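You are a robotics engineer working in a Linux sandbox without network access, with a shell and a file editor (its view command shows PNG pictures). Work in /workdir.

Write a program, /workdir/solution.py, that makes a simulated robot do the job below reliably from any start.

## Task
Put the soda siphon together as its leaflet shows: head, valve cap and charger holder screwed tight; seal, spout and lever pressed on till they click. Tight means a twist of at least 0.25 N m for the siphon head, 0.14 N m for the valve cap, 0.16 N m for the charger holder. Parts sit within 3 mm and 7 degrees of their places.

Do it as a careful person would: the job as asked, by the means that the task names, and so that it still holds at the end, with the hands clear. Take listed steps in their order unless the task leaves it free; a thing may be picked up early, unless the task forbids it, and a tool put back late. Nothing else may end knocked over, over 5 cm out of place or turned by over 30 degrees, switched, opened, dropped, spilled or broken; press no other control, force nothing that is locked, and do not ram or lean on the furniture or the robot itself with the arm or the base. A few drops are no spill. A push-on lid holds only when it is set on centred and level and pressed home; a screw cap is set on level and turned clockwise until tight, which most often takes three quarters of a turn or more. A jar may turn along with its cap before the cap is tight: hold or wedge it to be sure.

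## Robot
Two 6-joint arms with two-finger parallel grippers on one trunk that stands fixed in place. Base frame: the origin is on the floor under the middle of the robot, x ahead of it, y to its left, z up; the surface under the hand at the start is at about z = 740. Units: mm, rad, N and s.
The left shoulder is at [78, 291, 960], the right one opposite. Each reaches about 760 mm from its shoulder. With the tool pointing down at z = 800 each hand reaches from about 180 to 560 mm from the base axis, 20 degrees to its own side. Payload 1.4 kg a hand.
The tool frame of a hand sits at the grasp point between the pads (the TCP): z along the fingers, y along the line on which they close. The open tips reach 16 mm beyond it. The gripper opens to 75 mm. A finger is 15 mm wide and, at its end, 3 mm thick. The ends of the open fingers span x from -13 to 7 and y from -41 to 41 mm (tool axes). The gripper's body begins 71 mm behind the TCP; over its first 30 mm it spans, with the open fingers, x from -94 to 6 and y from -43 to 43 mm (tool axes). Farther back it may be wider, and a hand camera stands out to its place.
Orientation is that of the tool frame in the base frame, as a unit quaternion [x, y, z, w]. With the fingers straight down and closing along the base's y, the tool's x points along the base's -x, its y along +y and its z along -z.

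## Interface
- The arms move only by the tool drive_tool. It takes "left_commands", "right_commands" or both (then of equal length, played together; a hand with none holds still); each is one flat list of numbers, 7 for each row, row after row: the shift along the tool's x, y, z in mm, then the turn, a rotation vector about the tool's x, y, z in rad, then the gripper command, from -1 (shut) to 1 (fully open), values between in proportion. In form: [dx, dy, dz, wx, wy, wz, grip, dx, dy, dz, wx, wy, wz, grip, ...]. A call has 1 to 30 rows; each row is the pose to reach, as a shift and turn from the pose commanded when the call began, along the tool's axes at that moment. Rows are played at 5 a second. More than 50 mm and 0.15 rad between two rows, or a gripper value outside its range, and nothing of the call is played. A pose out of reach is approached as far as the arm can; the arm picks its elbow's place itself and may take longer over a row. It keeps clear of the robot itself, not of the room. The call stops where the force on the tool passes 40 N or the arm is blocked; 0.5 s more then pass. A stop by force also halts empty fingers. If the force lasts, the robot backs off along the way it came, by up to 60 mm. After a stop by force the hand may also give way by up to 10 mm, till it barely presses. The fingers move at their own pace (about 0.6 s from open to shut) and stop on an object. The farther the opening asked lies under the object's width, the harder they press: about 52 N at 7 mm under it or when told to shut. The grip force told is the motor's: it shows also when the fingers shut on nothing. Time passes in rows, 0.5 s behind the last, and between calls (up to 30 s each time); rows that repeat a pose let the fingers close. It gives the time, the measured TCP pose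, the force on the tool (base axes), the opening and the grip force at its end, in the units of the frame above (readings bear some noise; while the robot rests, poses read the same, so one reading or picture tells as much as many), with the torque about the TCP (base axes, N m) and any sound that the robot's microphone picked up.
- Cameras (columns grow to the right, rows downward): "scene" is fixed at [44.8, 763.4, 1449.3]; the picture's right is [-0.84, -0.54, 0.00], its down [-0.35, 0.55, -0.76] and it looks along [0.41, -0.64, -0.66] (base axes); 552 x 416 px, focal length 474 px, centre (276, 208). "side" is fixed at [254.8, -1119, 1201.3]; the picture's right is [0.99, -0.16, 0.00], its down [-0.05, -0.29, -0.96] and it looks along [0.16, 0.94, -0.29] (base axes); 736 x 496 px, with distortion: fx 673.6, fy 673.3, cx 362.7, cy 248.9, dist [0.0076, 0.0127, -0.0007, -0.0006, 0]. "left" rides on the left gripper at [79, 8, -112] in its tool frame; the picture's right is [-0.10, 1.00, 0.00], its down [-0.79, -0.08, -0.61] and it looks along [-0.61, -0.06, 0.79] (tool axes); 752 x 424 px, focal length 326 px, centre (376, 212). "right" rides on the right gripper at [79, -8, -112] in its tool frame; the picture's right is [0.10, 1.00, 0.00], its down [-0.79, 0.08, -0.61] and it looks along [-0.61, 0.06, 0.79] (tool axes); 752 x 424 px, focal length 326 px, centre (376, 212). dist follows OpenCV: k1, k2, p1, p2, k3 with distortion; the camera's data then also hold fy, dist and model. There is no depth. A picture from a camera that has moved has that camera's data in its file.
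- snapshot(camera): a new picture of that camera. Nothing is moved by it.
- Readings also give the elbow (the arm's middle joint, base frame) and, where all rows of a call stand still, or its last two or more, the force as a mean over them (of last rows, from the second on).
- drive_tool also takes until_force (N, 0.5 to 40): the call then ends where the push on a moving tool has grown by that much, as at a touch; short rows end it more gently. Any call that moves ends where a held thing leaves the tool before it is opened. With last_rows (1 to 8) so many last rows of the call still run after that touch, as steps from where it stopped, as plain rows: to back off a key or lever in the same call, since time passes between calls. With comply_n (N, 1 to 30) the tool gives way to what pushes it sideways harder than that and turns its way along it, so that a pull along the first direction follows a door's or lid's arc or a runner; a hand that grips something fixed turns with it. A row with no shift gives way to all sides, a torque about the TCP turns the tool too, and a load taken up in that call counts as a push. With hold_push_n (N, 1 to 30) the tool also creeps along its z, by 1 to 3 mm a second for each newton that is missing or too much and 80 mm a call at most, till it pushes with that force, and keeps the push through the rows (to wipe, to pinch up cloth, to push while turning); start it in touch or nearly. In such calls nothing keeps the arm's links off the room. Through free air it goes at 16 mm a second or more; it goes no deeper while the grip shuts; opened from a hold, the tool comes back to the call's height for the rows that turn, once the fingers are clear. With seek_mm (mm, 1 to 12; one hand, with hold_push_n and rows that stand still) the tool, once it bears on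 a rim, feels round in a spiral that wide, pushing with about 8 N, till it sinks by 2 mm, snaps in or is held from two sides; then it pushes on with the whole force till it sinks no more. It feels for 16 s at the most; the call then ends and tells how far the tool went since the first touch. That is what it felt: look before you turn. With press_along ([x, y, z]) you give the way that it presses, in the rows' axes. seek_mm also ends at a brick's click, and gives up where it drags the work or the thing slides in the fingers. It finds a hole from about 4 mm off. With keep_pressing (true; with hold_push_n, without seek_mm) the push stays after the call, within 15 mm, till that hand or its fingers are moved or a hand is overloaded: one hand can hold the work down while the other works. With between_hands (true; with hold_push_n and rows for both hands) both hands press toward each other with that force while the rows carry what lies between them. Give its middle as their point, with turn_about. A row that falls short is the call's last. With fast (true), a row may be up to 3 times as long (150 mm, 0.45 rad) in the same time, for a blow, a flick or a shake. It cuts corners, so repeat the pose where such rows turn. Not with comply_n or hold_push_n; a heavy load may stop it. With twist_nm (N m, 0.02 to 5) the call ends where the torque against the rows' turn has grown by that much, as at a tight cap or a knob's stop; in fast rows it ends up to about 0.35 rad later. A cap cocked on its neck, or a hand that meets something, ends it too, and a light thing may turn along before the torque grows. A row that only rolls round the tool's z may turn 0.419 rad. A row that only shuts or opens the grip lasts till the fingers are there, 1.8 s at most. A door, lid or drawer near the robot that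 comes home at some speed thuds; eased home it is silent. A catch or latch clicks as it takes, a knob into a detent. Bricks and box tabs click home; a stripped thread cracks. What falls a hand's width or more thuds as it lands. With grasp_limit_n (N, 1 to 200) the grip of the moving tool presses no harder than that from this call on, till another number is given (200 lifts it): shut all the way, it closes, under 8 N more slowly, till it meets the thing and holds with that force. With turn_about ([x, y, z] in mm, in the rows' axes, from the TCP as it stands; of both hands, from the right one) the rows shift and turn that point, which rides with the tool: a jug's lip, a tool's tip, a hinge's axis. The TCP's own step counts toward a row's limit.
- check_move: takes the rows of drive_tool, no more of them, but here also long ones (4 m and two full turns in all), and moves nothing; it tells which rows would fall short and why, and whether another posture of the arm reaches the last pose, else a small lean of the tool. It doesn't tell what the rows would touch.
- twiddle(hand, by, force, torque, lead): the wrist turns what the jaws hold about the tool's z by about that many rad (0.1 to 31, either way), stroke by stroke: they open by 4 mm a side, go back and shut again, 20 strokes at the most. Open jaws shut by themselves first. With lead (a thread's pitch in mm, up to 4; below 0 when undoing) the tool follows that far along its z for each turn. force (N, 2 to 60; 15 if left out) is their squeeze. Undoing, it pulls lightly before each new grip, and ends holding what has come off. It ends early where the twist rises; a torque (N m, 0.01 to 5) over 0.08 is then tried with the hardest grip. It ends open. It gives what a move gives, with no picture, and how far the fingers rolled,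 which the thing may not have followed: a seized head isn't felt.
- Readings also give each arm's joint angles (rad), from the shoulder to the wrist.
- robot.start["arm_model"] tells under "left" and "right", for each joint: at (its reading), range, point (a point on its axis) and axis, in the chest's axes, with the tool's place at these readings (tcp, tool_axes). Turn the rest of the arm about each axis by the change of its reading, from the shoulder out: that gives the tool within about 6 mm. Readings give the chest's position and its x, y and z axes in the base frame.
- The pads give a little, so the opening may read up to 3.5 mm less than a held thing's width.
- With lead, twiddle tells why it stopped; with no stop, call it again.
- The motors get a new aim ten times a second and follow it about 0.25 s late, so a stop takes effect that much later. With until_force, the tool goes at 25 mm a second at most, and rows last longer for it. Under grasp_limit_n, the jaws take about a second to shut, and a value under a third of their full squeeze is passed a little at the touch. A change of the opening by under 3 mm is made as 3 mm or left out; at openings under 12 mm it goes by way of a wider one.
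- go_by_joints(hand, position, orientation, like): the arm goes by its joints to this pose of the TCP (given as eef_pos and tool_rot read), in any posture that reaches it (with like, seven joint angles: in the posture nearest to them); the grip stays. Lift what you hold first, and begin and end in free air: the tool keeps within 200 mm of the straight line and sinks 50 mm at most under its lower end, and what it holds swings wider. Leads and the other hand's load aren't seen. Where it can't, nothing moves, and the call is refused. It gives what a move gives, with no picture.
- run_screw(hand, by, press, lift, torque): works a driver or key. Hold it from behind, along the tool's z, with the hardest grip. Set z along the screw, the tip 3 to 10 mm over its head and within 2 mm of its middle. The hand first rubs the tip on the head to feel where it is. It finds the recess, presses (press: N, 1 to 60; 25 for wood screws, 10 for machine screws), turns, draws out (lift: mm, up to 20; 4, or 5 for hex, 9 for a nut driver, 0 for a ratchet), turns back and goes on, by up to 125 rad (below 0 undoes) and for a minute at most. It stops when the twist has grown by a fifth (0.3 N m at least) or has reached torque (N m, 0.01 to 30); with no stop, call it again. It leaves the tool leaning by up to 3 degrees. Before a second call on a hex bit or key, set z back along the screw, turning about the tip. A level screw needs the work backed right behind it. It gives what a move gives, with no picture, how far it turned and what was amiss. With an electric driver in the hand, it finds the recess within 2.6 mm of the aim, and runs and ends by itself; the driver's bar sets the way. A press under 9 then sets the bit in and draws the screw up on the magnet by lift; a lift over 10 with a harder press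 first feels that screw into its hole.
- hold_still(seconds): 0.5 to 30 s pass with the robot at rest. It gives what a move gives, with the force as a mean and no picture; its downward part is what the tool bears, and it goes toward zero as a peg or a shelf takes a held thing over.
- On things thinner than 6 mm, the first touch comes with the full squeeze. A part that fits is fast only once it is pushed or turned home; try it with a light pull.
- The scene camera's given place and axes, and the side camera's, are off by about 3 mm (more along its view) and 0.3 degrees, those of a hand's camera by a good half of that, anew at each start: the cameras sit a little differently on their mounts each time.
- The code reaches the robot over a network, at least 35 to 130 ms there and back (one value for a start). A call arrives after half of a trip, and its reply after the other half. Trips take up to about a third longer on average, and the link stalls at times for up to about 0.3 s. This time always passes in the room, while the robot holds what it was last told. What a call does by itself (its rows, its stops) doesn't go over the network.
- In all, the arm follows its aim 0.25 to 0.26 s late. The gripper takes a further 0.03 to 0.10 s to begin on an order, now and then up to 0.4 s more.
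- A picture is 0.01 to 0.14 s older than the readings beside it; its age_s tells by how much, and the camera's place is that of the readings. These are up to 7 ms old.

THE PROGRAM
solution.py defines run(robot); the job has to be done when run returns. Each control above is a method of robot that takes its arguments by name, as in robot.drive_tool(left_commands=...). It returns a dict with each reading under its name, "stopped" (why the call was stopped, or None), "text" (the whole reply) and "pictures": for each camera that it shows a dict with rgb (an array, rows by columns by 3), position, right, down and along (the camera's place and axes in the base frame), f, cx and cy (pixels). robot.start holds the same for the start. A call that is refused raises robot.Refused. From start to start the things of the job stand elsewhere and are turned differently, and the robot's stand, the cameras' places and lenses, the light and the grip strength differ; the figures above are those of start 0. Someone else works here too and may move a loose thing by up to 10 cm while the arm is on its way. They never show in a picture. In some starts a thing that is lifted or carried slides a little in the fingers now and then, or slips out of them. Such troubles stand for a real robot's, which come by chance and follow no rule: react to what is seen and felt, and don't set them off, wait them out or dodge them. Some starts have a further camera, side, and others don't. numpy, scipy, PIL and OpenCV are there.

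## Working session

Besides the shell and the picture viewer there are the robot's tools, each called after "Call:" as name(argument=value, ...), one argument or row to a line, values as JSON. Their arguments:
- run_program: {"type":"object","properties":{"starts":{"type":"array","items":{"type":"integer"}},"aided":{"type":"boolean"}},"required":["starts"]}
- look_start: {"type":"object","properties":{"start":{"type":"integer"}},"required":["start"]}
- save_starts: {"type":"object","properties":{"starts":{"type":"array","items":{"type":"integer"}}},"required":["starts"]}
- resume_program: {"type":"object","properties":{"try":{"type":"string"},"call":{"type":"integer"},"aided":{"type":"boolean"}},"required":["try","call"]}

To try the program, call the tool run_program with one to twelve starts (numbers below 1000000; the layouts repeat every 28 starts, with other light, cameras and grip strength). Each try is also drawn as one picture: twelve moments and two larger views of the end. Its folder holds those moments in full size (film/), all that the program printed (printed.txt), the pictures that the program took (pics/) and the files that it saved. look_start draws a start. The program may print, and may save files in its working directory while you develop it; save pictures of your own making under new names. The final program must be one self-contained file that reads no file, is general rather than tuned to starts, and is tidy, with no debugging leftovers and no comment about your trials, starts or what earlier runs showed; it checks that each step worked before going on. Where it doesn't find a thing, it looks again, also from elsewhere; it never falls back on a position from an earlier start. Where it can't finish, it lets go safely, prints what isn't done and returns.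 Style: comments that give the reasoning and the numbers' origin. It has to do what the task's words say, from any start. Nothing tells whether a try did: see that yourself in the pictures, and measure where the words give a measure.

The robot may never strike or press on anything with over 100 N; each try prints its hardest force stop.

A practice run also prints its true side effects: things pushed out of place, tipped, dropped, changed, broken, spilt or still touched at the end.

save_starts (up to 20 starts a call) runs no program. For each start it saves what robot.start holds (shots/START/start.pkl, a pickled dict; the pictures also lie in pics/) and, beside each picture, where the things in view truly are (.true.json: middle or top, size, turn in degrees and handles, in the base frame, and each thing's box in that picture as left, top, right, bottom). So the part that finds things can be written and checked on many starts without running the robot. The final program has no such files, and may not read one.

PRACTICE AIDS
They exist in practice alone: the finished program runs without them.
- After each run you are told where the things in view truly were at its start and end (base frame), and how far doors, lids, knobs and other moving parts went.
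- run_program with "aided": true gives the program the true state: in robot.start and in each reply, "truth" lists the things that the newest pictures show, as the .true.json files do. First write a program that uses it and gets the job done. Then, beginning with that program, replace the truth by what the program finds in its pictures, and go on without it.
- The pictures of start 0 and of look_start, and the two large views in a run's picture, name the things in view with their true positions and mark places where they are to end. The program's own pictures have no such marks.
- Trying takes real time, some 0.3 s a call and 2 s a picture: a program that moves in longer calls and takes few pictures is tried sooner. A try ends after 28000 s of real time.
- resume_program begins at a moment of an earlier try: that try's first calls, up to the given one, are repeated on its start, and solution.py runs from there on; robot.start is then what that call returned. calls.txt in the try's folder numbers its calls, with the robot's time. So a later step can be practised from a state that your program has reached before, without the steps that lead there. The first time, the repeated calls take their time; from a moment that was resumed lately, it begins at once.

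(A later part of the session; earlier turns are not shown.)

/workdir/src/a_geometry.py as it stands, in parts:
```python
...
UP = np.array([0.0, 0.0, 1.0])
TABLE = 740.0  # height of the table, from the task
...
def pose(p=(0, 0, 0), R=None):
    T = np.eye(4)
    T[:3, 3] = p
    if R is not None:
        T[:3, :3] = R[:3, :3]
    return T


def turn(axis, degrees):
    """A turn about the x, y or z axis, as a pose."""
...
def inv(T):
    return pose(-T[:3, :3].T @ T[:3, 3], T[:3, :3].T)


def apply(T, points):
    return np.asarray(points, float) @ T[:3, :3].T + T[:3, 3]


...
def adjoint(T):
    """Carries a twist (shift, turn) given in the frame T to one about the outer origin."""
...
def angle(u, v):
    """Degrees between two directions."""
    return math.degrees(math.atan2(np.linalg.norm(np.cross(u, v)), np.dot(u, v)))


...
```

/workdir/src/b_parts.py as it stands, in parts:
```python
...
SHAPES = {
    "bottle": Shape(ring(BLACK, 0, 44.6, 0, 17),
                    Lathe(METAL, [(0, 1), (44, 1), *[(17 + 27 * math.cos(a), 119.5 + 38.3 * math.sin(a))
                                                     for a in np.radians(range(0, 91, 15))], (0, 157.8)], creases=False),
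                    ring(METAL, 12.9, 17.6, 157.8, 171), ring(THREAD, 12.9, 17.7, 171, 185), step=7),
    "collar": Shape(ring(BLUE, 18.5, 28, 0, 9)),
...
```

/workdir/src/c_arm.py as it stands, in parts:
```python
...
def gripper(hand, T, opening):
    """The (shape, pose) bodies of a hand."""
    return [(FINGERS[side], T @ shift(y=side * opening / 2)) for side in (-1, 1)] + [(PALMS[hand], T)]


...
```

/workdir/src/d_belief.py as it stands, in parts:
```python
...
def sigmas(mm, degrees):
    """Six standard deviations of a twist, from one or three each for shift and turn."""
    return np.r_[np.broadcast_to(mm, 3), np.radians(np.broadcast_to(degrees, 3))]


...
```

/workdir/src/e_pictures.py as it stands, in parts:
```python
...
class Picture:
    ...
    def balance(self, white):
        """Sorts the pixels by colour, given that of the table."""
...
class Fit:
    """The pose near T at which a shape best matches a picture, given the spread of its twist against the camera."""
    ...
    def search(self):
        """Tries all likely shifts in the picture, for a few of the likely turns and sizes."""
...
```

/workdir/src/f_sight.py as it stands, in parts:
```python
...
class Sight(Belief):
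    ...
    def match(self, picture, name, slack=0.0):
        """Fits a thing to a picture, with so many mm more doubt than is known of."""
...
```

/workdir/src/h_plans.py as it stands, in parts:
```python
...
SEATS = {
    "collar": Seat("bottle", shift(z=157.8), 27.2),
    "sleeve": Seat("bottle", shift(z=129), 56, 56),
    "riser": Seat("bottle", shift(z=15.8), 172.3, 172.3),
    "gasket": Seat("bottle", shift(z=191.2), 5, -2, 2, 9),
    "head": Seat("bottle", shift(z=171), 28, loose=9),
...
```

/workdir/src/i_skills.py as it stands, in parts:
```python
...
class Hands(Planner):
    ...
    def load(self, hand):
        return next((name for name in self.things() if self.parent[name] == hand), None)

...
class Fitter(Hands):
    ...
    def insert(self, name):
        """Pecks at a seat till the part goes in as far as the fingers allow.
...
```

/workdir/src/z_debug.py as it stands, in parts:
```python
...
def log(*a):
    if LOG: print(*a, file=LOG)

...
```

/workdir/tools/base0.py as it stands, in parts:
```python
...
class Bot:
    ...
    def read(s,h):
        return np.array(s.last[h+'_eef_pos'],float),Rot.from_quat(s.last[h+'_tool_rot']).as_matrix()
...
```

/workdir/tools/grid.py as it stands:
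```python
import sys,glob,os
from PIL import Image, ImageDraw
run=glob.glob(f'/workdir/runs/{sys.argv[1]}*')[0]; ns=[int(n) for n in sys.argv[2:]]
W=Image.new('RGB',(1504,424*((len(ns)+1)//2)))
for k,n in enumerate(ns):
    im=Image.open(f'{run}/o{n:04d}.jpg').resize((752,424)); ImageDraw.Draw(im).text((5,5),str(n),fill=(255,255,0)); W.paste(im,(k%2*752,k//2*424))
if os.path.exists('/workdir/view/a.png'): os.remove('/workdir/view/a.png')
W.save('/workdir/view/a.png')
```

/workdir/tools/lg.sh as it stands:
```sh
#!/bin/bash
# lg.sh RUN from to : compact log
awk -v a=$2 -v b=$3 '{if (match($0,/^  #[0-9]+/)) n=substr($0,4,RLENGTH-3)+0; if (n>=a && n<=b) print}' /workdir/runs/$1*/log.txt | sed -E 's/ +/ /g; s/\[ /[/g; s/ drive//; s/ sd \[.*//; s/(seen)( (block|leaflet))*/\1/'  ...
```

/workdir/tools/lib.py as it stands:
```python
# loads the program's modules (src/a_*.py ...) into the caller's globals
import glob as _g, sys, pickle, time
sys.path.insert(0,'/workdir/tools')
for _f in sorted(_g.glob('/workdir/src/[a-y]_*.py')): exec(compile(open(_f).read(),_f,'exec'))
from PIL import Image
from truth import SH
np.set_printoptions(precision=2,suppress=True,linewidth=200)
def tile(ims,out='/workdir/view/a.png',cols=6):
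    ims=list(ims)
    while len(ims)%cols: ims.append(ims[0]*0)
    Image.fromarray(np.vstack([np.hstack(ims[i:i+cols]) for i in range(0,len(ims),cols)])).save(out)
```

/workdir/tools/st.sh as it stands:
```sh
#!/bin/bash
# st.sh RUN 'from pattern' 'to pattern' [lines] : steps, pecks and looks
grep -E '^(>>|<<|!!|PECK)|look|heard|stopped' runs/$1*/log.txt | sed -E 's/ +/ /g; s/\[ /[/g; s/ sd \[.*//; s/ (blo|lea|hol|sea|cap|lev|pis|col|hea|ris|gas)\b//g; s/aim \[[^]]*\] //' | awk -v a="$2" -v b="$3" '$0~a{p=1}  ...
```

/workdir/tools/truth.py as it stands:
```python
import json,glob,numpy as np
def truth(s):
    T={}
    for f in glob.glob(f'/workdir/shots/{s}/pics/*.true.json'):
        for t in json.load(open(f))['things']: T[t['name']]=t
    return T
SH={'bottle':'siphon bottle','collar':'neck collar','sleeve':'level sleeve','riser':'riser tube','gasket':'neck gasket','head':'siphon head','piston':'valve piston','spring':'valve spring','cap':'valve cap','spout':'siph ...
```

View /workdir/view/a.png

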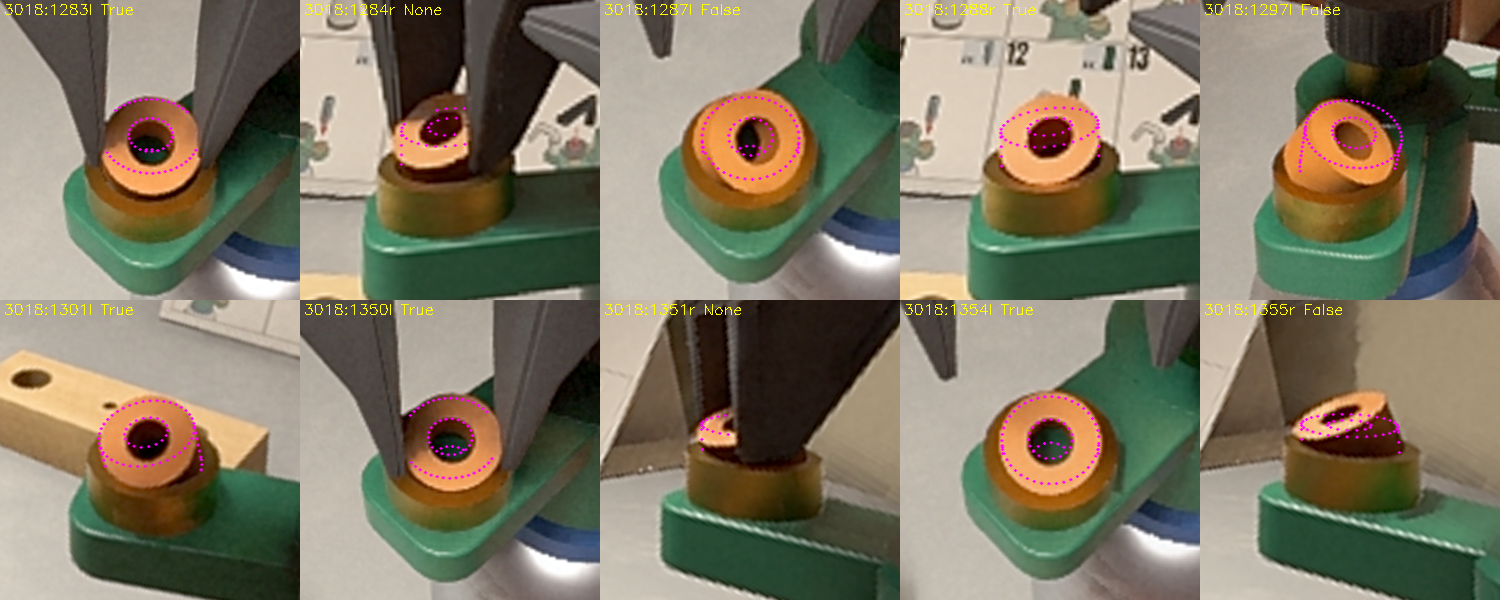

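```bash
cd /workdir; export OPENBLAS_NUM_THREADS=1; cat > tools/t_tilt.py <<'EOF'
# t_tilt.py part RUN.. : scores of tilted guesses for every saved picture in which the part is near its seat
exec(open('/workdir/tools/lib.py').read())
import glob,re
part=sys.argv[1]
for r in sys.argv[2:]:
  for d in sorted(glob.glob(f'/workdir/runs/{r}*')):
    L=open(d+'/log.txt').read().split('\n'); rows=[]
    for l in L:
        m=re.match(r'  #(\d+) look',l)
        if not m or part.upper() not in l: continue
        n=int(m[1]); hand,T,P,G,seen,T0,before,white=pickle.load(open(f'{d}/o{n:04d}.pkl','rb'))
        seat=P[SEATS[part].parent]@SEATS[part].T; W=P[part]; off=inv(seat)@W
        if np.linalg.norm(off[:3,3])>SEATS[part].entry+12: continue
        held=f'{part} rel' in l
        pic=Picture(dict(rgb=np.array(Image.open(f'{d}/r{n:04d}.png').convert('RGB')),f=326.2,cx=376,cy=212),T); pic.balance(white)
        others=[(SHAPES[o],P[o]) for o in P if o!=part]+[b for h in G for b in gripper(h,*G[h])]
        mid=apply(W,SHAPES[part].middle)
        if held:
            h=min(G,key=lambda h:np.linalg.norm(G[h][0][:3,3]-mid)); F=pose(mid,G[h][0]); hyp=[F@turn('y',a)@inv(F)@W for a in (0,-20,20,-35,35)]
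        else:
            hyp=[W]+[pose(mid+UP)@turn('z',a)@turn('y',30)@turn('z',-a)@pose(-mid)@W for a in range(0,360,45)]
        A=adjoint(pose(SHAPES[part].middle)); S=A@np.diag(sigmas(1.2,4)**2)@A.T
        fits=[Fit(pic,SHAPES[part],H,S,others) for H in hyp]
        sc=np.array([(f.edges-.55)*len(f.outline) for f in fits]); k=1+sc[1:].argmax()
        rows.append(f'{n}{hand[0]}{"H" if held else "S"} {sc[0]:.0f}/{sc[k]:.0f}'+('*' if sc[k]>sc[0]+3 and angle(fits[k].T[:3,2],UP)>14 else ''))
    print(d[-4:],' '.join(rows),flush=True)
EOF
python tools/t_tilt.py seal 052 > /tmp/a.txt & python tools/t_tilt.py seal 051 > /tmp/b.txt; wait; cat /tmp/a.txt /tmp/b.txt
```

```text
2996 998lH 33/9 999rH 16/10 1008lH 21/-3 1009rH 11/3 1012lS 31/13 1013rS 20/8 1023lS 19/10 1024rS 15/6 1026lS 22/19 1033lS 29/8 1034rS 7/8
2997 1090rH 14/8 1091lH 9/10 1099rH 12/3 1100lH 13/14 1109rH 26/2 1110lH 10/6 1113rS 30/3 1114lS 17/9 1126lS 27/11 1127rS 9/6 1129lS 27/13 1150lS 29/6 1151rS 11/8 1167lS 29/12 1168rS 8/8 1170lS 24/9 1187lS 23/10 1188rS 4/4 1198lS 28/9 1199rS 8/5 1201lS 26/9 1222lS 29/11 1223rS 10/8 1233lS 27/12 1234rS 16/12 1236lS 16/14 1255lS 29/13 1256rS 16/11 1273lS 26/14 1274rS 10/7 1276lS 19/9 1293lS 19/6 1294rS 18/5
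3000 1756rH 23/24 1757lH 27/15 1768rH 25/12 1769lH 25/11 1778rH 25/32 1779lH 19/8 1782rS 25/23 1783lS 24/1 1794lS 22/6 1795rS 20/3 1797lS 23/20 1809lS 16/6 1810rS 18/7
3004 1144rH 34/-0 1145lH 16/10 1155rH 21/-6 1159rS 26/7 1160lS 28/11 1168rS 27/13 1169lS 27/10 1171rS 18/7 1186rS 26/11 1187lS 22/11
3005 
3008 1179rH 29/21 1180lH 26/7 1191rH 22/19 1192lH 24/1 1201rH 31/30 1202lH 26/14 1216rH 30/27 1217lH 30/28 1225lH 20/4 1229lS 25/-1 1237rS 24/4 1238lS 25/6 1240rS 21/11 1254rS 27/4 1255lS 27/-1
3009 2031rH 37/7 2032lH 18/10 2039rH 26/2 2043rS 29/19 2044lS 26/10 2051rS 32/23 2052lS 28/11 2054rS 25/18 2065rS 31/15 2066lS 20/13
3012 919rH 39/6 920lH 13/10 928rH 29/-4 932rS 28/15 933lS 24/6 938rS 21/10 939lS 27/9 941rS 13/6 962rS 29/16 963lS 22/8
3016 1030lH 35/14 1031rH 13/12 1040lH 22/13 1044lS 26/2 1045rS 20/8 1052lS 27/14 1053rS 28/10 1055lS 20/7 1066lS 28/17 1067rS 17/5
3018 986lH 35/13 987rH 9/12 995lH 32/8 996rH 13/10 1007lH 34/5 1008rH 10/11 1024lH 33/10 1025rH 19/2 1031lH 26/-4 1032rH 14/4 1035lH 36/14 1036rH 16/7 1046lH 36/10 1047rH 15/8 1055lH 26/0 1056rH 12/5 1059lH 35/6 1060rH 15/18* 1076lH 36/1 1077rH 14/12 1085lH 35/4 1086rH 15/5 1096lH 36/5 1097rH 15/16 1104lH 35/11 1105rH 13/3 1108lH 35/4 1109rH 15/14 1116lH 33/4 1117rH 13/7 1125lH 35/6 1126rH 7/9 1133lH 35/11 1134rH 7/9 1141lH 35/2 1145lH 35/5 1146rH 6/9 1152lH 29/8 1156lH 36/12 1157rH 7/6 1163lH 36/-0 1172lH 36/5 1173rH 12/13 1218lH 36/6 1219rH 11/10 1228lH 34/5 1229rH 9/10 1239lH 37/7 1240rH 11/7 1252lH 38/7 1253rH 21/9 1263lH 37/8 1264rH 19/8 1273lH 39/7 1274rH 20/19 1283lH -0/33* 1287lS -5/32* 1288rS 3/22* 1289lS 14/39* 1290rS 7/24* 1297lS -9/39* 1301lS 1/27* 1311lS -17/24* 1315lS 7/29* 1319lS 17/32* 1322lS 20/35* 1331lH 0/37* 1340lH 0/37* 1341rH 1/15* 1350lH 16/33* 1354lS 22/33* 1355rS -7/13* 1364lS -0/32*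 1365rS 21/23 1367lS 10/29* 1383lS 5/31* 1384rS -3/24* 1385lS 5/32* 1386rS -1/21* 1391lS 0/39* 1395lS -6/26* 1400lS -4/33* 1405lS -21/39* 1440lS 3/31* 1447lS 4/28* 1448rS -6/23* 1450lS 5/32* 1466lS 10/27* 1467rS 20/20 1468lS 32/21 1469rS 22/6 1474lS 27/-3 1477lS 28/6 1486lS 29/1 1489lS 29/-10 1494lS 25/2 1497lS 29/10
2968 1052rH 34/14 1053lH 21/11 1056rH 28/6 1057lH 23/14 1066rH 19/5 1067lH 11/4 1070rS 28/10 1071lS 28/11 1082lS 29/10 1083rS 26/10 1085lS 26/7 1099lS 31/10 1100rS 17/15
2969 1283rH 35/13 1284lH 18/10 1293rH 18/11 1297rS 28/1 1298lS 27/10 1306lS 25/5 1307rS 15/3 1309lS 19/3 1322lS 30/6 1323rS 15/7
2973 1042lH 39/-3 1043rH 10/9 1052lH 25/10 1056lS 23/-0 1057rS 20/8 1067lS 19/1 1068rS 17/6 1070lS 17/21* 1079lS 23/7 1080rS 10/8
2974 
2976 1104rH 39/7 1105lH 19/-1 1108rH 36/5 1109lH 16/13 1119rH 25/9 1120lH 9/6 1123rS 16/6 1124lS 28/11 1131rS 28/2 1132lS 28/15 1134rS 27/7 1146rS 31/7 1147lS 20/10
2979 
2982 958rH 29/12 959lH 18/1 968rH 10/15 972rS 23/8 973lS 25/9 985lS 20/7 986rS 19/8 988lS 28/11 1001lS 16/7 1002rS 18/11
2983 1153lH 35/6 1154rH 17/11 1164lH 19/4 1168lS 27/3 1169rS 27/12 1178lS 22/6 1179rS 21/9 1181lS 23/13 1192lS 29/7 1193rS 10/9
2985 907rH 34/1 908lH 12/7 918rH 34/8 919lH 13/5 930rH 36/2 931lH 13/5 944rH 31/7 945lH 28/17 955rH 21/6 956lH 16/3 959rS 25/7 960lS 28/13 972lS 29/9 973rS 18/5 975lS 23/14 990lS 22/8 991rS 15/10
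2999 987lH 34/23 988rH 8/6 998lH 27/11 999rH 4/2 1013lH 34/16 1014rH 8/8 1023lH 25/15 1027lS 32/33 1028rS 19/8 1038lS 32/17 1039rS 20/8 1041lS 12/8 1052lS 31/15 1053rS 15/8
```

```bash
cd /workdir; tools/lg.sh 052_start3018 1440 1507 150 | grep -vE 'drive|^ #[0-9]+ [0-9.]+ [lr] n[0-9]{2}' | cut -c1-150 | head -90
```

```text
 #1440 look l seen HEAD col SEAL cap 
<< sits True False
CHECKPOINT 1440_press_seal 1440
>> press seal
 #1441 2629.5 l n3 [0. 0. 0. 0. 0. 0. -0.73] -> [300.0, 258.0, 990.6] F [-0.1, 0.9, -0.5] M [0.03, 0.04, 0.0] w 8.5 0.0 
 #1444 2638.4 l n3 [-0.87 -0.53 29.21 -0. -0. -0. -0.73] -> [313.7, 213.9, 997.7] F [0.3, 0.8, 1.9] M [-0.04, 0.05, -0.01] w 8.5 0.0 
>> watch left 25
 #1447 look l seen HEAD col SEAL lev 
 #1448 look r seen HEAD col blo cap | MISSED SEAL
 #1449 2649.1 l n2 [-4.76 0.7 8.88 0. -0. -0.01 -0.73] -> [316.3, 205.9, 991.2] F [-0.1, 0.4, 1.4] M [-0.03, 0.03, -0.03] w 8.5 0.1 
 #1450 look l seen HEAD col SEAL lev 
 #1451 2651.5 l n3 [0.27 -0.44 3.45 0.01 0.01 0. -0.73] -> [315.7, 204.8, 988.5] F [0.6, 1.1, 1.1] M [-0.03, 0.0, -0.01] w 8.5 0.0 
 #1452 2653.1 l n5 [1.36 -0.09 2.67 0. 0. 0. -0.73] -> [315.2, 204.5, 985.3] F [1.1, 0.9, 5.7] M [0.02, 0.03, 0.0] w 8.5 0.1 
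>> push left
 #1453 2654.5 l n4 [3.83 -3.06 2.48 0.02 0.01 -0.01 -0.73] -> [315.1, 204.2, 984.6] F [-3.4, 3.4, 10.6] M [-0.1, -0.1, -0.02] w 8.5 0.0 
 #1454 2655.7 l n3 [1.84 -1.49 1.26 0.01 0.01 -0. -0.73] -> [315.4, 204.4, 984.1] F [-2.0, 1.7, 12.6] M [-0.03, -0.06, 0.05] w 8.5 0.1 
 #1455 2656.9 l n3 [1.85 -1.47 1.26 0.01 0.01 -0. -0.73] -> [315.6, 204.1, 982.8] F [-3.1, 2.2, 17.2] M [0.07, 0.01, 0.0] w 8.5 0.1 
 #1456 2658.1 l n3 [1.83 -1.43 1.25 0.01 0.01 -0. -0.73] -> [315.0, 203.6, 982.5] F [-1.1, 3.2, 20.7] M [0.01, 0.11, -0.02] w 8.5 0.0 
 #1457 2659.1 l n2 [1.83 -1.49 1.25 0.01 0.01 -0. -0.73] -> [315.2, 203.6, 981.6] F [-1.6, 2.2, 18.7] M [0.09, -0.01, -0.08] w 8.5 0.1 
 #1458 2660.3 l n3 [1.75 -1.4 1.26 0.01 0.01 -0. -0.73] -> [315.1, 204.4, 980.2] F [-1.2, 1.6, 18.6] M [0.07, -0.03, -0.07] w 8.5 0.0 
 #1459 2661.5 l n3 [1.77 -1.41 1.24 0.01 0.01 -0. -0.73] -> [314.1, 204.4, 978.7] F [-0.8, 1.0, 20.9] M [0.09, -0.01, -0.04] w 8.5 0.1 
 #1460 2662.7 l n3 [1.68 -1.29 1.25 0.01 0.01 -0. -0.73] -> [313.4, 204.5, 977.6] F [-1.0, 3.2, 28.4] M [0.04, 0.04, -0.05] w 8.5 0.1 
 #1461 2663.9 l n3 [1.67 -1.29 1.24 0.01 0.01 -0. -0.73] -> [313.2, 205.0, 977.2] F [-3.9, 2.2, 29.3] M [0.11, 0.0, -0.04] w 8.5 0.1 
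 #1462 2664.9 l n2 [1.67 -1.27 1.23 0.01 0.01 -0. -0.73] -> [313.1, 205.0, 976.3] F [-1.0, 1.6, 37.6] M [0.15, 0.01, -0.12] w 8.5 0.1 
<< push None False
 #1464 2669.3 l n3 [0. 0. 0. 0. 0. 0. -0.73] -> [315.3, 204.1, 983.6] F [-1.3, 0.1, -0.6] M [0.0, -0.05, -0.05] w 8.5 0.0 
 #1465 2670.6 l n3 [-0.83 0.34 -25.03 -0. 0. 0. -0.73] -> [312.6, 215.6, 1005.7] F [1.6, -1.3, 0.7] M [0.02, 0.0, 0.03] w 8.5 0.1 
>> sits seal
 #1466 look l seen HEAD col SEAL cap lev 
 #1467 look r seen HEAD col blo SEAL cap 
 #1468 look l seen HEAD col SEAL cap lev 
 #1469 look r seen HEAD col blo SEAL cap 
 #1472 2683.7 l n3 [0. 0. 0. 0. 0. 0. 1.] -> [311.7, 214.9, 1005.7] F [1.8, 0.1, 0.2] M [0.0, 0.0, 0.01] w 75.0 0.0 
 #1474 look l seen HEAD col blo SEAL cap 
 #1477 look l seen HEAD col hol SEAL cap lev 
<< sits False False
!! press the seal doesn't sit as it should
!! mount the seal doesn't sit as it should
>> back_off
>> recover
>> seek bottle
>> inspect bottle
 #1481 look l seen lev CHARGER | MISSED hol
 #1484 look l seen lev CHARGER 
 #1481 look l seen HEAD col BOTTLE sea 
 #1484 look l seen HEAD col BOTTLE sea cap lev 
CHECKPOINT 1484_mount_seal 1484
>> mount seal
>> sits seal
 #1486 look l seen HEAD col SEAL cap 
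 #1488 2753.9 l n4 [8.69 22.62 58.37 -0.01 -0.01 -0. 1. ] -> [306.1, 216.3, 989.7] F [-1.5, 0.3, -3.7] M [0.0, -0.02, -0.07] w 75.0 0.0 
 #1489 look l seen HEAD blo SEAL cap 
<< sits False False
>> orient seal
>> pick seal
 #1490 2776.7 l n3 [-0. 0. -30. 0. 0. 0. 1.] -> [297.8, 214.9, 1016.0] F [0.3, 0.4, -1.7] M [-0.04, -0.05, -0.05] w 75.0 0.0 
 #1493 2786.9 l n2 [0.35 0.73 -0.7 -0. -0. 0. 1. ] -> [306.9, 243.6, 1008.8] F [0.6, -0.3, 2.5] M [0.04, 0.05, 0.01] w 75.0 0.1 
 #1494 look l seen HEAD col SEAL cap 
 #1495 2791.9 l n3 [0. 0. 0. 0. 0. 0. -0.12] -> [307.1, 242.6, 1009.2] F [-0.4, -0.7, -0.2] M [0.0, -0.04, 0.0] w 33.0 0.0 
 #1496 2793.1 l n3 [2.74 -0.05 24.91 0. -0. -0.01 -0.12] -> [310.1, 225.9, 992.0] F [2.7, 1.7, 1.1] M [-0.02, 0.02, -0.03] w 33.0 0.0 
 #1497 look l seen HEAD col SEAL cap 
 #1498 2795.8 l n5 [0.38 0.69 19.96 0.01 -0. -0. -0.12] -> [316.4, 211.6, 979.8] F [-0.8, 1.4, 0.6] M [0.02, 0.01, -0.06] w 33.0 0.0 
 #1499 2797.4 l n5 [0.54 -0.99 0.19 0. 0. 0. -0.12] -> [316.7, 211.5, 978.2] F [-1.5, 1.9, 1.7] M [-0.02, 0.03, 0.0] w 33.0 0.1 
 #1500 2799.0 l n5 [-0.37 -1.12 -0.74 0. 0. 0. -0.12] -> [315.3, 212.5, 978.1] F [0.4, 0.5, 0.9] M [0.01, 0.01, -0.04] w 33.0 0.0 
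 #1501 2800.6 l n5 [-1.04 -0.19 0.06 0. 0. 0. -0.12] -> [314.7, 211.2, 980.4] F [0.7, 1.8, 1.6] M [-0.01, 0.02, -0.03] w 33.0 0.0 
 #1502 2802.2 l n5 [0.93 0.38 0.57 0. 0. 0. -0.12] -> [314.8, 212.3, 978.8] F [2.7, 2.3, 0.6] M [-0.02, 0.02, -0.01] w 33.0 0.1 
 #1503 2804.0 l n3 [0. 0. 0. 0. 0. 0. -1.] {'grasp_limit_n': 4} -> [315.0, 212.2, 977.8] F [-1.0, -0.5, -0.2] M [-0.05, -0.1, -0.02] w 25.5 6.1 
!! pick the bottle isn't where it was
!! mount the bottle isn't where it was
>> back_off
 #1504 2805.5 l n3 [0. 0. 0. 0. 0. 0. -0.13] -> [314.9, 212.3, 977.7] F [0.1, 0.6, -0.4] M [-0.01, -0.02, 0.04] w 32.5 0.1 
 #1505 2807.1 l n5 [-0.7 1.57 -45.04 -0.01 0.01 -0. -0.13] -> [307.1, 245.9, 1004.0] F [0.5, -1.4, -2.1] M [0.09, 0.01, 0.0] w 32.5 0.1 
CHECKPOINT 1507_mount_charger 1507
>> mount charger
!! mount the bottle has yet to be found
>> back_off
>> recover
>> seek bottle
>> inspect bottle
```

```bash
cd /workdir; cat > /tmp/clk.py <<'EOF'
import glob,re,collections
out=collections.defaultdict(list)
for d in sorted(glob.glob('/workdir/runs/04[7-9]*')+glob.glob('/workdir/runs/05[12]*')):
    try: L=open(d+'/log.txt').read().split('\n')
    except: continue
    part=None;on=False
    for l in L:
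        if l.startswith('>> press'): part=l.split()[2]
        if l.startswith('>> push'): on=True; F=[]; clicked=None
        m=re.search(r' F \[(.*?)\]',l)
        if on and m:
            f=sum(float(x)**2 for x in m[1].split(','))**.5; F.append(f)
            if ('snap' in l or 'click' in l) and clicked is None: clicked=max(F)
        if l.startswith('<< push'):
            on=False; out[part].append(f'{d[-4:]}:{clicked:.0f}' if clicked else f'{d[-4:]}:NO{max(F):.0f}')
for k,v in out.items(): print(k,' '.join(v))
EOF
python /tmp/clk.py; grep -n -i 'seal' runs/052_start3018*/printed.txt | head; ls runs/052_start3018*/ | grep -v -E '^(o|r)[0-9]|cp_'; cat tools/inject.py
```

```text
spout 2923:14 2924:15 2925:14 2929:20 2932:13 2933:12 2934:14 2940:20 2942:17 2943:18 2944:15 2945:17 2947:18 2948:11 2949:13 2950:22 2954:16 2955:18 2956:14 2963:21 2964:15 2965:16 2966:20 2967:22 2971:19 2968:20 2969:16 2973:15 2974:14 2976:17 2982:17 2983:15 2985:14 2999:13 2996:19 2997:18 3000:18 3004:13 3008:12 3009:17 3012:18 3016:20 3018:17
seal 2923:22 2924:22 2925:14 2929:13 2932:28 2933:11 2934:26 2940:21 2942:22 2943:25 2944:17 2947:20 2948:22 2949:13 2950:34 2954:26 2955:19 2956:21 2963:18 2964:37 2965:13 2966:26 2967:NO38 2967:35 2971:22 2968:23 2969:25 2973:17 2976:22 2982:22 2983:23 2985:24 2999:16 2996:14 2997:NO38 2997:NO36 2997:NO38 2997:NO39 2997:NO33 3000:20 3004:34 3008:17 3009:16 3012:30 3016:21 3018:NO38 3018:NO38
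lever 2923:22 2924:14 2925:14 2929:19 2932:16 2933:14 2934:16 2940:18 2942:18 2947:17 2948:20 2949:20 2950:12 2954:14 2956:10 2963:15 2964:18 2965:15 2966:19 2967:15 2968:15 2973:16 2982:17 2983:21 2985:15 2999:19 2996:19 2997:17 3000:19 3004:16 3008:18 3012:14 3016:11 3018:21
3:Setback: the seal doesn't go in.
4:Setback: the seal can't be fitted as it was held.
5:Setback: the seal doesn't sit as it should.
6:Setback: the seal doesn't sit as it should.
7:Setback: the seal isn't on its seat.
8:Setback: the seal doesn't sit as it should.
10:SKIP seal
calls.pkl
calls.txt
film
film.png
log.txt
pics
printed.txt
solution.py

# practice only: the harness lets chosen parts fall, to exercise the recovery; a lost part is skipped
DROPS = {(414, 175): ['spring', 'lever'], (635, -179): ['seal'], (531, 369): ['cap', 'charger'], (659, 134): ['piston'], (574, 187): ['head'], (609, 30): ['sleeve', 'seal'], (512, -115): ['cap', 'spout'], (601, 138): ['spring', 'holder'], (515, -28): ['gasket', 'piston'], (375, 145): ['collar', 'head']}
TRIES = 7
_carry = Job.carry
def carry(self, name):
    if name in self.robot.drops:
        self.robot.drops.remove(name); hand = self.parent[name]; spots = list(itertools.islice(self.free_spots(name), 2))
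        aims = (self.aim(OnTable, name, shift(z=35) @ resting(name, turn('x', tilt) @ turn('z', s) @ RESTS[name][0], *spot, deg))
                for tilt in (110, 90, 70, 40, 0) for spot in spots for s in ((0,) if name in ROUND else range(0, 360, 30)) for deg in range(0, 360, 30))
        T = next((T for T in aims if T is not None), None)
        if T is not None: self.park(OTHER[hand]); self.travel(hand, T @ inv(self.local[name]))
        self.fingers(hand, OPEN); log('INJECTED', name, self.pose(name)[2]); self.slide(hand, shift(z=40) @ self.pose(hand))
        raise Trouble(f'INJECTED {name}')
    _carry(self, name)
Job.carry = carry
def work(self):
    at = next((t['centre'][:2] for t in self.robot.start.get('truth', []) if t['name'] == 'siphon bottle'), None)
    self.attempt(self.begin)
    at = self.pose('bottle')[:2, 3] if at is None else at
    self.robot.drops = list(DROPS[min(DROPS, key=lambda k: math.dist(k, at))]); log('DROPS', self.robot.drops)
    self.attempt(self.move_bottle)
    for name in SEATS:
        self.clicked = False
        try: self.attempt(self.mount, name)
        except Trouble:
            if name in ('head', 'sleeve', 'riser'): raise
            print('SKIP', name); self.attempt(self.finish); self.strayed.discard(name)
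Job.work = work
_run = run
@brief
def run(robot):
    global Job
    J = Job; job = start(robot, J); Job = lambda robot: job
    try: _run(robot)
    finally: Job = J; print('time', job.last['time_s'], 'calls', job.robot.n)
```

```bash
cd /workdir; export OPENBLAS_NUM_THREADS=1; grep -h -E 'INJECTED|DROPS' runs/052_start3018*/log.txt | head -5; ls runs/052_start3009*/cp_* | xargs -n1 basename | tr '\n' ' '; tools/st.sh 052_start3009 'INJECTED cap' 'insert cap' 40 130; python tools/zm.py cap 70 -d 052_start3009:753,780,783,788,791,794,831,834
```

```text
DROPS ['collar', 'head']
INJECTED collar [  0.81   0.47   0.34 804.53]
!! mount INJECTED collar
INJECTED head [  0.52  -0.85  -0.02 820.29]
!! mount INJECTED head
cp_1068_mount_cap.pkl cp_1074_insert_cap.pkl cp_1289_mount_cap.pkl cp_1292_insert_cap.pkl cp_130_move_bottle_.pkl cp_1505_mount_cap.pkl cp_152_mount_collar.pkl cp_1531_insert_cap.pkl cp_1558_mount_cap.pkl cp_1565_insert_cap.pkl cp_1780_mount_spout.pkl cp_1869_mount_spout.pkl cp_1901_mount_spout.pkl cp_1952_insert_spout.pkl cp_196_insert_collar.pkl cp_1974_press_spout.pkl cp_2005_mount_seal.pkl cp_2026_insert_seal.pkl cp_2044_press_seal.pkl cp_2066_mount_charger.pkl cp_2084_insert_charger.pkl cp_225_mount_sleeve.pkl cp_2260_mount_holder.pkl cp_2284_insert_holder.pkl cp_2320_screw_holder.pkl cp_2503_mount_lever.pkl cp_251_insert_sleeve.pkl cp_2567_insert_lever.pkl cp_304_mount_riser.pkl cp_345_insert_riser.pkl cp_393_mount_gasket.pkl cp_413_insert_gasket.pkl cp_431_mount_head.pkl cp_452_insert_head.pkl cp_493_screw_head.pkl cp_635_mount_piston.pkl cp_653_insert_piston.pkl cp_679_mount_spring.pkl cp_700_insert_spring.pkl cp_743_mount_cap.pkl cp_773_mount_cap.pkl cp_793_insert_cap.pkl cp_823_mount_cap.pkl cp_852_insert_cap.pkl Traceback (most recent call last):
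  File "/workdir/tools/zm.py", line 8, in <module>
    hand,T,P,G,seen=pickle.load(open(f'{d}/o{n:04d}.pkl','rb'))[:5]
                                ~~~~^^^^^^^^^^^^^^^^^^^^^^^^^^
FileNotFoundError: [Errno 2] No such file or directory: '/workdir/runs/052_start3009/o0791.pkl'
```

View /workdir/view/a.png

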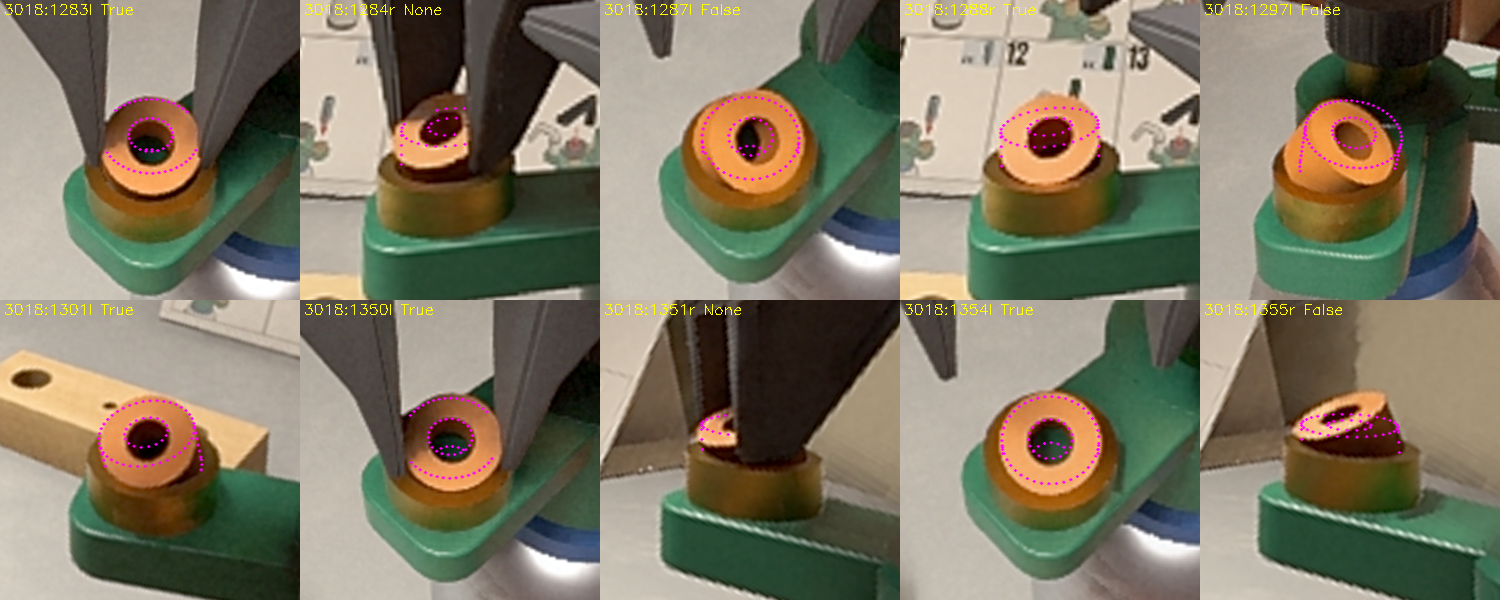

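```bash
cd /workdir; export OPENBLAS_NUM_THREADS=1; tools/st.sh 052_start3009 '>> mount cap' '>> insert cap' 40 130; python tools/zm.py cap 70 052_start3009:753,780,783,788,831
```

```text
(no output)
```

View /workdir/view/a.png

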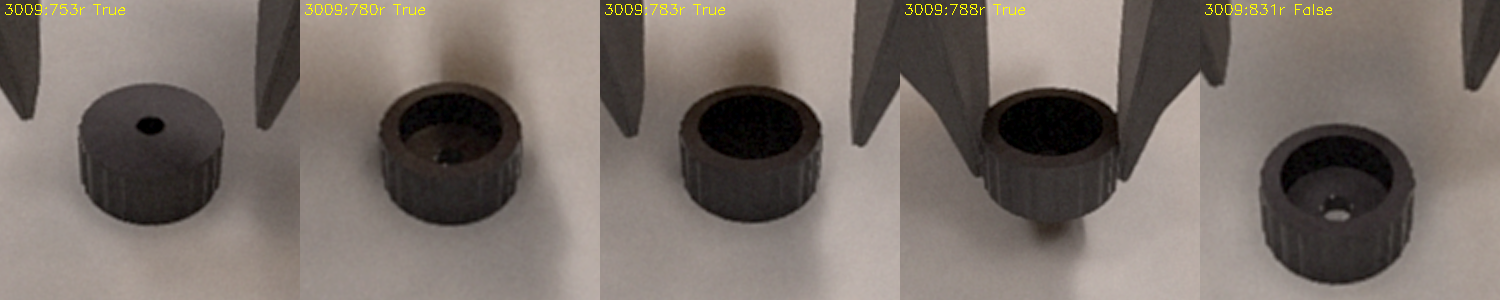

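```bash
cd /workdir; export OPENBLAS_NUM_THREADS=1; cat > tools/t_flip.py <<'EOF'
exec(open('/workdir/tools/lib.py').read())
import glob,re
part=sys.argv[1]
for r in sys.argv[2:]:
  for d in sorted(glob.glob(f'/workdir/runs/{r}*')):
    L=open(d+'/log.txt').read().split('\n'); rows=[]
    for l in L:
        m=re.match(r'  #(\d+) look',l)
        if not m or not re.search(rf'\b{part.upper()}\b',l): continue
        n=int(m[1]); hand,T,P,G,seen,T0,before,white=pickle.load(open(f'{d}/o{n:04d}.pkl','rb'))
        W=P[part]
        if W[2,3]>TABLE+60: continue
        pic=Picture(dict(rgb=np.array(Image.open(f'{d}/r{n:04d}.png').convert('RGB')),f=326.2,cx=376,cy=212),T); pic.balance(white)
        others=[(SHAPES[o],P[o]) for o in P if o!=part]+[b for h in G for b in gripper(h,*G[h])]
        mid=SHAPES[part].middle; hyp=[W,W@pose(mid)@turn('x',180)@pose(-mid)]
        A=adjoint(pose(mid)); S=A@np.diag(sigmas(1.5,1)**2)@A.T
        fits=[Fit(pic,SHAPES[part],H,S,others) for H in hyp]
        sc=np.array([(f.edges-.55)*len(f.outline) for f in fits])
        rows.append(f'{n}{"^" if W[2,2]>.9 else "v" if W[2,2]<-.9 else "-"} {sc[0]:.0f}/{sc[1]:.0f} ({fits[0].edges:.2f}/{fits[1].edges:.2f})'+('*' if sc[1]>sc[0] else ''))
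    print(d[-4:],' '.join(rows),flush=True)
EOF
python tools/t_flip.py cap 052 > /tmp/a.txt & python tools/t_flip.py cap 051 > /tmp/b.txt; wait; cat /tmp/a.txt /tmp/b.txt
```

```text
2996 692^ 40/20 (0.84/0.66) 695^ 36/12 (0.79/0.61) 702^ 50/30 (0.98/0.74)
2997 677^ 40/15 (0.83/0.62) 680^ 40/19 (0.82/0.64) 685^ 46/26 (0.93/0.69)
3000 388^ 28/16 (0.93/0.71) 1425^ 49/32 (0.90/0.73) 1428^ 33/12 (0.77/0.62) 1433^ 47/25 (0.97/0.70) 1457- 26/45 (0.75/0.83)* 1460- 25/25 (0.84/0.84)* 1468- 19/19 (0.85/0.85)
3004 812^ 43/17 (0.85/0.64) 815^ 41/15 (0.83/0.62) 820^ 39/8 (0.89/0.60)
3005 
3008 632^ 30/5 (0.76/0.57) 635^ 32/9 (0.76/0.59) 639^ 40/16 (0.91/0.65)
3009 750^ 48/28 (0.89/0.69) 753^ 32/9 (0.76/0.59) 757^ 41/33 (0.91/0.74) 780^ 37/58 (0.81/0.84)* 783^ 32/53 (0.77/0.80)* 788^ 33/61 (0.85/0.90)* 826^ -19/-31 (0.36/0.35) 831^ -43/-66 (0.25/0.22) 840^ 32/49 (0.78/0.80)* 843^ 28/48 (0.74/0.78)* 848^ 26/58 (0.78/0.88)* 1509^ 13/37 (0.63/0.71)* 1514^ 16/33 (0.66/0.70)* 1519^ 37/55 (0.82/0.87)* 1522^ 42/63 (0.84/0.89)* 1526^ 38/60 (0.89/0.93)* 1773^ 34/51 (0.88/0.88)* 1778^ 43/57 (0.87/0.88)* 1828^ 30/41 (0.82/0.82)* 1831^ 34/36 (0.92/0.85)* 1862^ 15/16 (0.95/0.87)* 1866^ 11/11 (0.94/0.94) 1869^ 15/17 (0.96/0.86)* 1896^ 20/44 (0.70/0.77)* 1901^ 29/39 (0.83/0.81)*
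3012 628^ 39/17 (0.82/0.64) 631^ 37/11 (0.79/0.61) 636^ 44/17 (0.95/0.66)
3016 596^ 33/20 (0.94/0.72) 706^ 40/28 (0.84/0.69) 709^ 45/22 (0.85/0.66) 713^ 42/15 (0.92/0.63)
3018 357^ 26/9 (0.88/0.63) 667^ 45/31 (0.88/0.73) 670^ 41/28 (0.83/0.69) 678^ 50/28 (1.00/0.72)
2968 744^ 39/36 (0.82/0.74) 747^ 46/42 (0.86/0.76) 755^ 49/43 (0.96/0.81)
2969 668^ 46/28 (0.87/0.69) 671^ 37/29 (0.80/0.69) 675^ 32/28 (0.84/0.71)
2973 572^ 46/28 (0.88/0.70) 575^ 42/23 (0.84/0.67) 580^ 38/21 (0.90/0.69)
2974 875^ 42/21 (0.84/0.65) 878^ 40/20 (0.82/0.64) 884^ 38/15 (0.88/0.63)
2976 840^ 44/26 (0.86/0.68) 843^ 41/22 (0.83/0.65) 848^ 41/27 (0.90/0.70)
2979 
2982 641^ 51/32 (0.91/0.72) 644^ 53/31 (0.90/0.71) 650^ 41/16 (0.91/0.65)
2983 829^ 37/22 (0.82/0.68) 832^ 38/17 (0.83/0.64) 836^ 45/44 (0.94/0.83)
2985 612^ 36/8 (0.80/0.59) 615^ 35/17 (0.78/0.63) 620^ 42/35 (0.92/0.75)
2999 690^ 47/33 (0.88/0.73) 693^ 40/22 (0.82/0.66) 699^ 44/27 (0.94/0.72)
```

```bash
cd /workdir; grep -l -i -E 'fibon|golden|137.5' /tmp/*.py tools/*.py 2>/dev/null; ls -t /tmp/*.py | head -5; for f in $(ls -t /tmp/*.py | sed -n 2,4p); do echo "== $f"; cat $f | head -50; done
```

```text
/tmp/sol_049.py
/tmp/t_head.py
/tmp/clk.py
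/tmp/t_head.py
/tmp/ed1.py
/tmp/e.py
/tmp/a.py
== /tmp/t_head.py
exec(open('/workdir/tools/fake.py').read())
run='052_start3005'
w=load(run+'/271_mount_head'); w.force={h:np.zeros(3) for h in SIDE}
pics=[picture(w,run,n) for n in (318,323)]; w.strayed.add('head')
S=SHAPES['head']; N=40
z=1-(2*np.arange(N)+1)/N; rests=[turn('x',math.degrees(math.acos(c)))@turn('z',137.5*k) for k,c in enumerate(z)]
for p,at in zip(pics,((567,-113),(560,-102))):
    w.recall(p); t=time.time(); tried=[]
    for rest in rests:
        for d in range(0,360,24):
            T=resting('head',rest,*at,d); o=Outline(p,S,T,[]); reach=int(2*23*p.focus/np.linalg.norm(T[:3,3]-p.eye))
            tried.append((sum(agreement(p,o,o.uv,min(reach,70))).max(),T))
    print('t',time.time()-t); tried.sort(key=lambda e:-e[0]); out=[]
    for k,(s,T) in enumerate(tried[:20]):
        A=adjoint(inv(T)@level_frame('head',T)); f=Fit(p,S,T,A@np.diag(sigmas((23,23,3),10)**2)@A.T,w.bodies('head'))
        g=Fit(p,S,f.T,A@np.diag(sigmas((3,3,2),5)**2)@A.T,w.bodies('head'))
        out.append((g.edges,f.edges,k,s,g.T,w.evidence('head',g)))
    out.sort(key=lambda o:-o[0]); print('t',time.time()-t)
    for o in out[:4]: print(np.round(o[:4],2),o[4][2,:3],apply(o[4],S.middle),round(lowest('head',o[4]),1),round(o[5],2))
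P=apply(out[0][4],S.skin); print(apply(inv(out[0][4]),P[P[:,2]<P[:,2].min()+1.5]))
== /tmp/ed1.py
exec(open('/workdir/tools/ed.py').read())
sub('b_parts.py','''(147, 139), (153, -153), (180, 0))]''','''(147, 139), (153, -153), (167, -113), (180, 0))]''')
sub('f_sight.py','''    """The spread of a thing that may have slid and turned on the table."""
    flat = abs(T[2, 2]) > 0.99
    A = adjoint(inv(T) @ level_frame(name, T))
    return A @ np.diag(sigmas((mm, mm, 0.05 if flat else 0.25), (*[0.05 if flat else 0.5] * 2, degrees)) ** 2) @ A.T
''','''    """The spread of a thing that may have slid and turned on the table. A fallen head may rock as well."""
    rise, tilt = (0.05, 0.05) if abs(T[2, 2]) > 0.99 else (1.5, 4) if name == "head" else (0.25, 0.5)
    A = adjoint(inv(T) @ level_frame(name, T))
    return A @ np.diag(sigmas((mm, mm, rise), (tilt, tilt, degrees)) ** 2) @ A.T
''')
sub('f_sight.py','''        for (at, doubt), rest in itertools.product(leads(picture, name), RESTS[name]):
''','''        rests = RESTS[name] if leads == self.patches else RESTS[name][:3]  # there is too much clutter to try more
        for (at, doubt), rest in itertools.product(leads(picture, name), rests):
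''')
== /tmp/e.py
exec(open('/workdir/tools/ed.py').read())
between('b_parts.py','# How each may rest on the table','def lowest','''# How each may rest on the table, by its turn about its x axis; the usual way first. The odd angles
# are those of a part lying on its wide end and its narrow one.
RESTS = {name: [turn("x", tilt) for tilt in tilts] for name, tilts in {
    "bottle": [0], "collar": [0], "sleeve": [0, 84.8, 180], "riser": [86], "gasket": [0], "head": [0],
    "piston": [0, 98.4], "spring": [0, 90], "cap": [0, 90, 180], "spout": [92, -92], "seal": [0, 90],
    "charger": [0, 90], "holder": [92.6, 0], "lever": [90, -90], "block": [0], "leaflet": [0]}.items()}
# A head that has fallen may lie on any of these faces of its hull.
RESTS["head"] += [turn("x", tilt) @ turn("z", spin) for tilt, spin in (
    (90, -9), (61, -153), (66, 143), (36, -110), (123, -156), (147, 139), (153, -153), (180, 0))]

# The rests in which a part may be set down on its way: it stays put, and can be taken up again.
SETTLED = {name: rests[name == "charger":1 if name in ("spring", "seal") else 2] for name, rests in RESTS.items()}


def usual(name, T):
    """Whether a thing rests the way it nearly always does."""
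    return abs(T[2, 2] - RESTS[name][0][2, 2]) < 0.15


def bearings(rest, step, spins):
    """The ways to point a thing in a rest. One will do for a thing that stands on an axis about which it spins."""
    return range(0, 360, 360 if spins and abs(rest[2, 2]) > 0.99 else step)


''')
sub('b_parts.py','def resting(name, tilt, x, y, degrees):','def resting(name, rest, x, y, degrees):')
sub('b_parts.py','T = turn("z", degrees) @ turn("x", tilt)','T = turn("z", degrees) @ rest')
sub('f_sight.py','for (at, doubt), tilt in itertools','for (at, doubt), rest in itertools')
sub('f_sight.py','''for degrees in [0] if name in ROUND and tilt % 180 == 0 else range(0, 360, 10 if shape.radius > 60 else 20):
                T = resting(name, tilt, *at, degrees)''','''for degrees in bearings(rest, 10 if shape.radius > 60 else 20, name in ROUND):
                T = resting(name, rest, *at, degrees)''')
sub('f_sight.py','[:2 if tilt == RESTS[name][0] else 1]','[:2 if rest is RESTS[name][0] else 1]')
sub('f_sight.py','resting("bottle", 0, *T','resting("bottle", pose(), *T')
sub('f_sight.py','return on_rim or shares[0] > 0.25','return bool(on_rim or shares[0] > 0.25)')
sub('f_sight.py','''"""Finds which way a part points that is loose on its pin. A mere fit would be content with its socket."""
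        start, swings, scores = self.local[name], np.arange(-48, 49, 6), []
        self.loosen(name, sigmas(0.1, (1.5, 1.5, 3)))
''','''"""Finds which way a part points that may have turned on its seat. A mere fit would be content with its hub."""
        start, swings, scores = self.local[name], np.arange(-48, 49, 6), []
''')
sub('i_skills.py','''for its edges
                self.find_swing''','''for its edges
                self.loosen(name, sigmas(0.1, (1.5, 1.5, 3)))
                self.find_swing''')
sub('h_plans.py','''resting(name, tilt, *spot, degrees), kinds)
                 for spot in itertools.islice(self.free_spots(name), 5) for tilt in SETTLED[name]
                 for degrees in ([0] if name in SPINS and tilt % 180 == 0 else range(0, 360, 30))]''','''resting(name, rest, *spot, degrees), kinds)
                 for spot in itertools.islice(self.free_spots(name), 5) for rest in SETTLED[name]
                 for degrees in bearings(rest, 30, name in SPINS)]''')
```

```bash
cd /workdir; head -12 runs/052_start3009*/printed.txt; grep -E 'DROPS|INJECTED' runs/052_start3009*/log.txt; tools/st.sh 052_start3009 'survey' '>> move_bottle' 70 150; python - <<'EOF'
import sys; sys.path.insert(0,'/workdir/tools')
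from truth import truth
t=truth(13); print({k:(v['centre'],v['yaw']) for k,v in t.items() if 'spout' in k or 'bottle' in k})
EOF
```

```text
Setback: the spout is nowhere to be seen.
Setback: INJECTED cap.
Setback: the cap has turned in the fingers.
Setback: the cap doesn't go in.
Setback: the cap doesn't go in.
Setback: the cap doesn't go in.
Setback: the cap has turned in the fingers.
Setback: the cap doesn't go in.
SKIP cap
Setback: the spout is nowhere to be seen.
Setback: INJECTED spout.
time 4597.0 calls 2657
DROPS ['cap', 'spout']
INJECTED cap [  0.17  -0.93   0.34 789.47]
!! mount INJECTED cap
INJECTED spout [  0.48  -0.31   0.82 778.3 ]
!! mount INJECTED spout
>> survey
 #6 look l seen 
 #8 look l seen 
 #10 look l seen 
 #13 look l seen 
 #16 look l seen 
 #19 look l seen 
 #22 look r seen 
 #24 look r seen 
 #26 look r seen 
 #29 look r seen 
 #32 look r seen 
 #35 look r seen 
>> seek sleeve
>> inspect sleeve
 #39 look l seen GASKET CHARGER 
 #41 look l seen GASKET CHARGER 
>> seek spout
>> survey
 #44 look l seen 
 #46 look l seen 
 #48 look l seen 
 #50 look l seen 
 #53 look l seen 
 #56 look r seen 
 #58 look r seen 
 #60 look r seen 
 #63 look r seen 
 #66 look r seen 
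>> inspect spout
 #70 look l seen HEAD LEVER 
 #74 look l seen HEAD LEVER 
!! seek the spout is nowhere to be seen
>> back_off
>> recover
>> seek spout
>> inspect spout
 #78 look l seen HEAD LEVER 
 #82 look l seen HEAD LEVER 
>> seek sleeve
>> inspect sleeve
 #85 look l seen CHARGER 
 #88 look l seen CHARGER 
>> seek spout
>> inspect spout
 #92 look l seen HEAD LEVER 
 #96 look l seen HEAD LEVER 
>> survey
 #99 look l seen 
 #101 look l seen 
 #103 look l seen 
 #106 look l seen 
 #109 look l seen 
 #112 look r seen 
 #114 look r seen 
 #117 look r seen 
 #121 look r seen 
>> inspect spout
 #126 look l seen HEAD LEVER 
 #130 look l seen HEAD LEVER 
>> survey
 #1835 look l seen 
 #1837 look l seen 
 #1839 look l seen 
 #1842 look l seen 
 #1844 look l seen 
 #1848 look r seen 
 #1850 look r seen 
 #1852 look r seen 
 #1855 look r seen 
{'siphon bottle': ([512.0, -115.0, 832.0], -107.0), 'siphon spout': ([226.0, 62.0, 747.0], -106.0)}
```

```bash
cd /workdir; export OPENBLAS_NUM_THREADS=1; python tools/zm.py spout 220 -d 052_start3009:70,74,92,126,130; cp view/a.png view/b.png; python tools/grid.py 052_start3009 6 13 44 99
```

```text
(no output)
```

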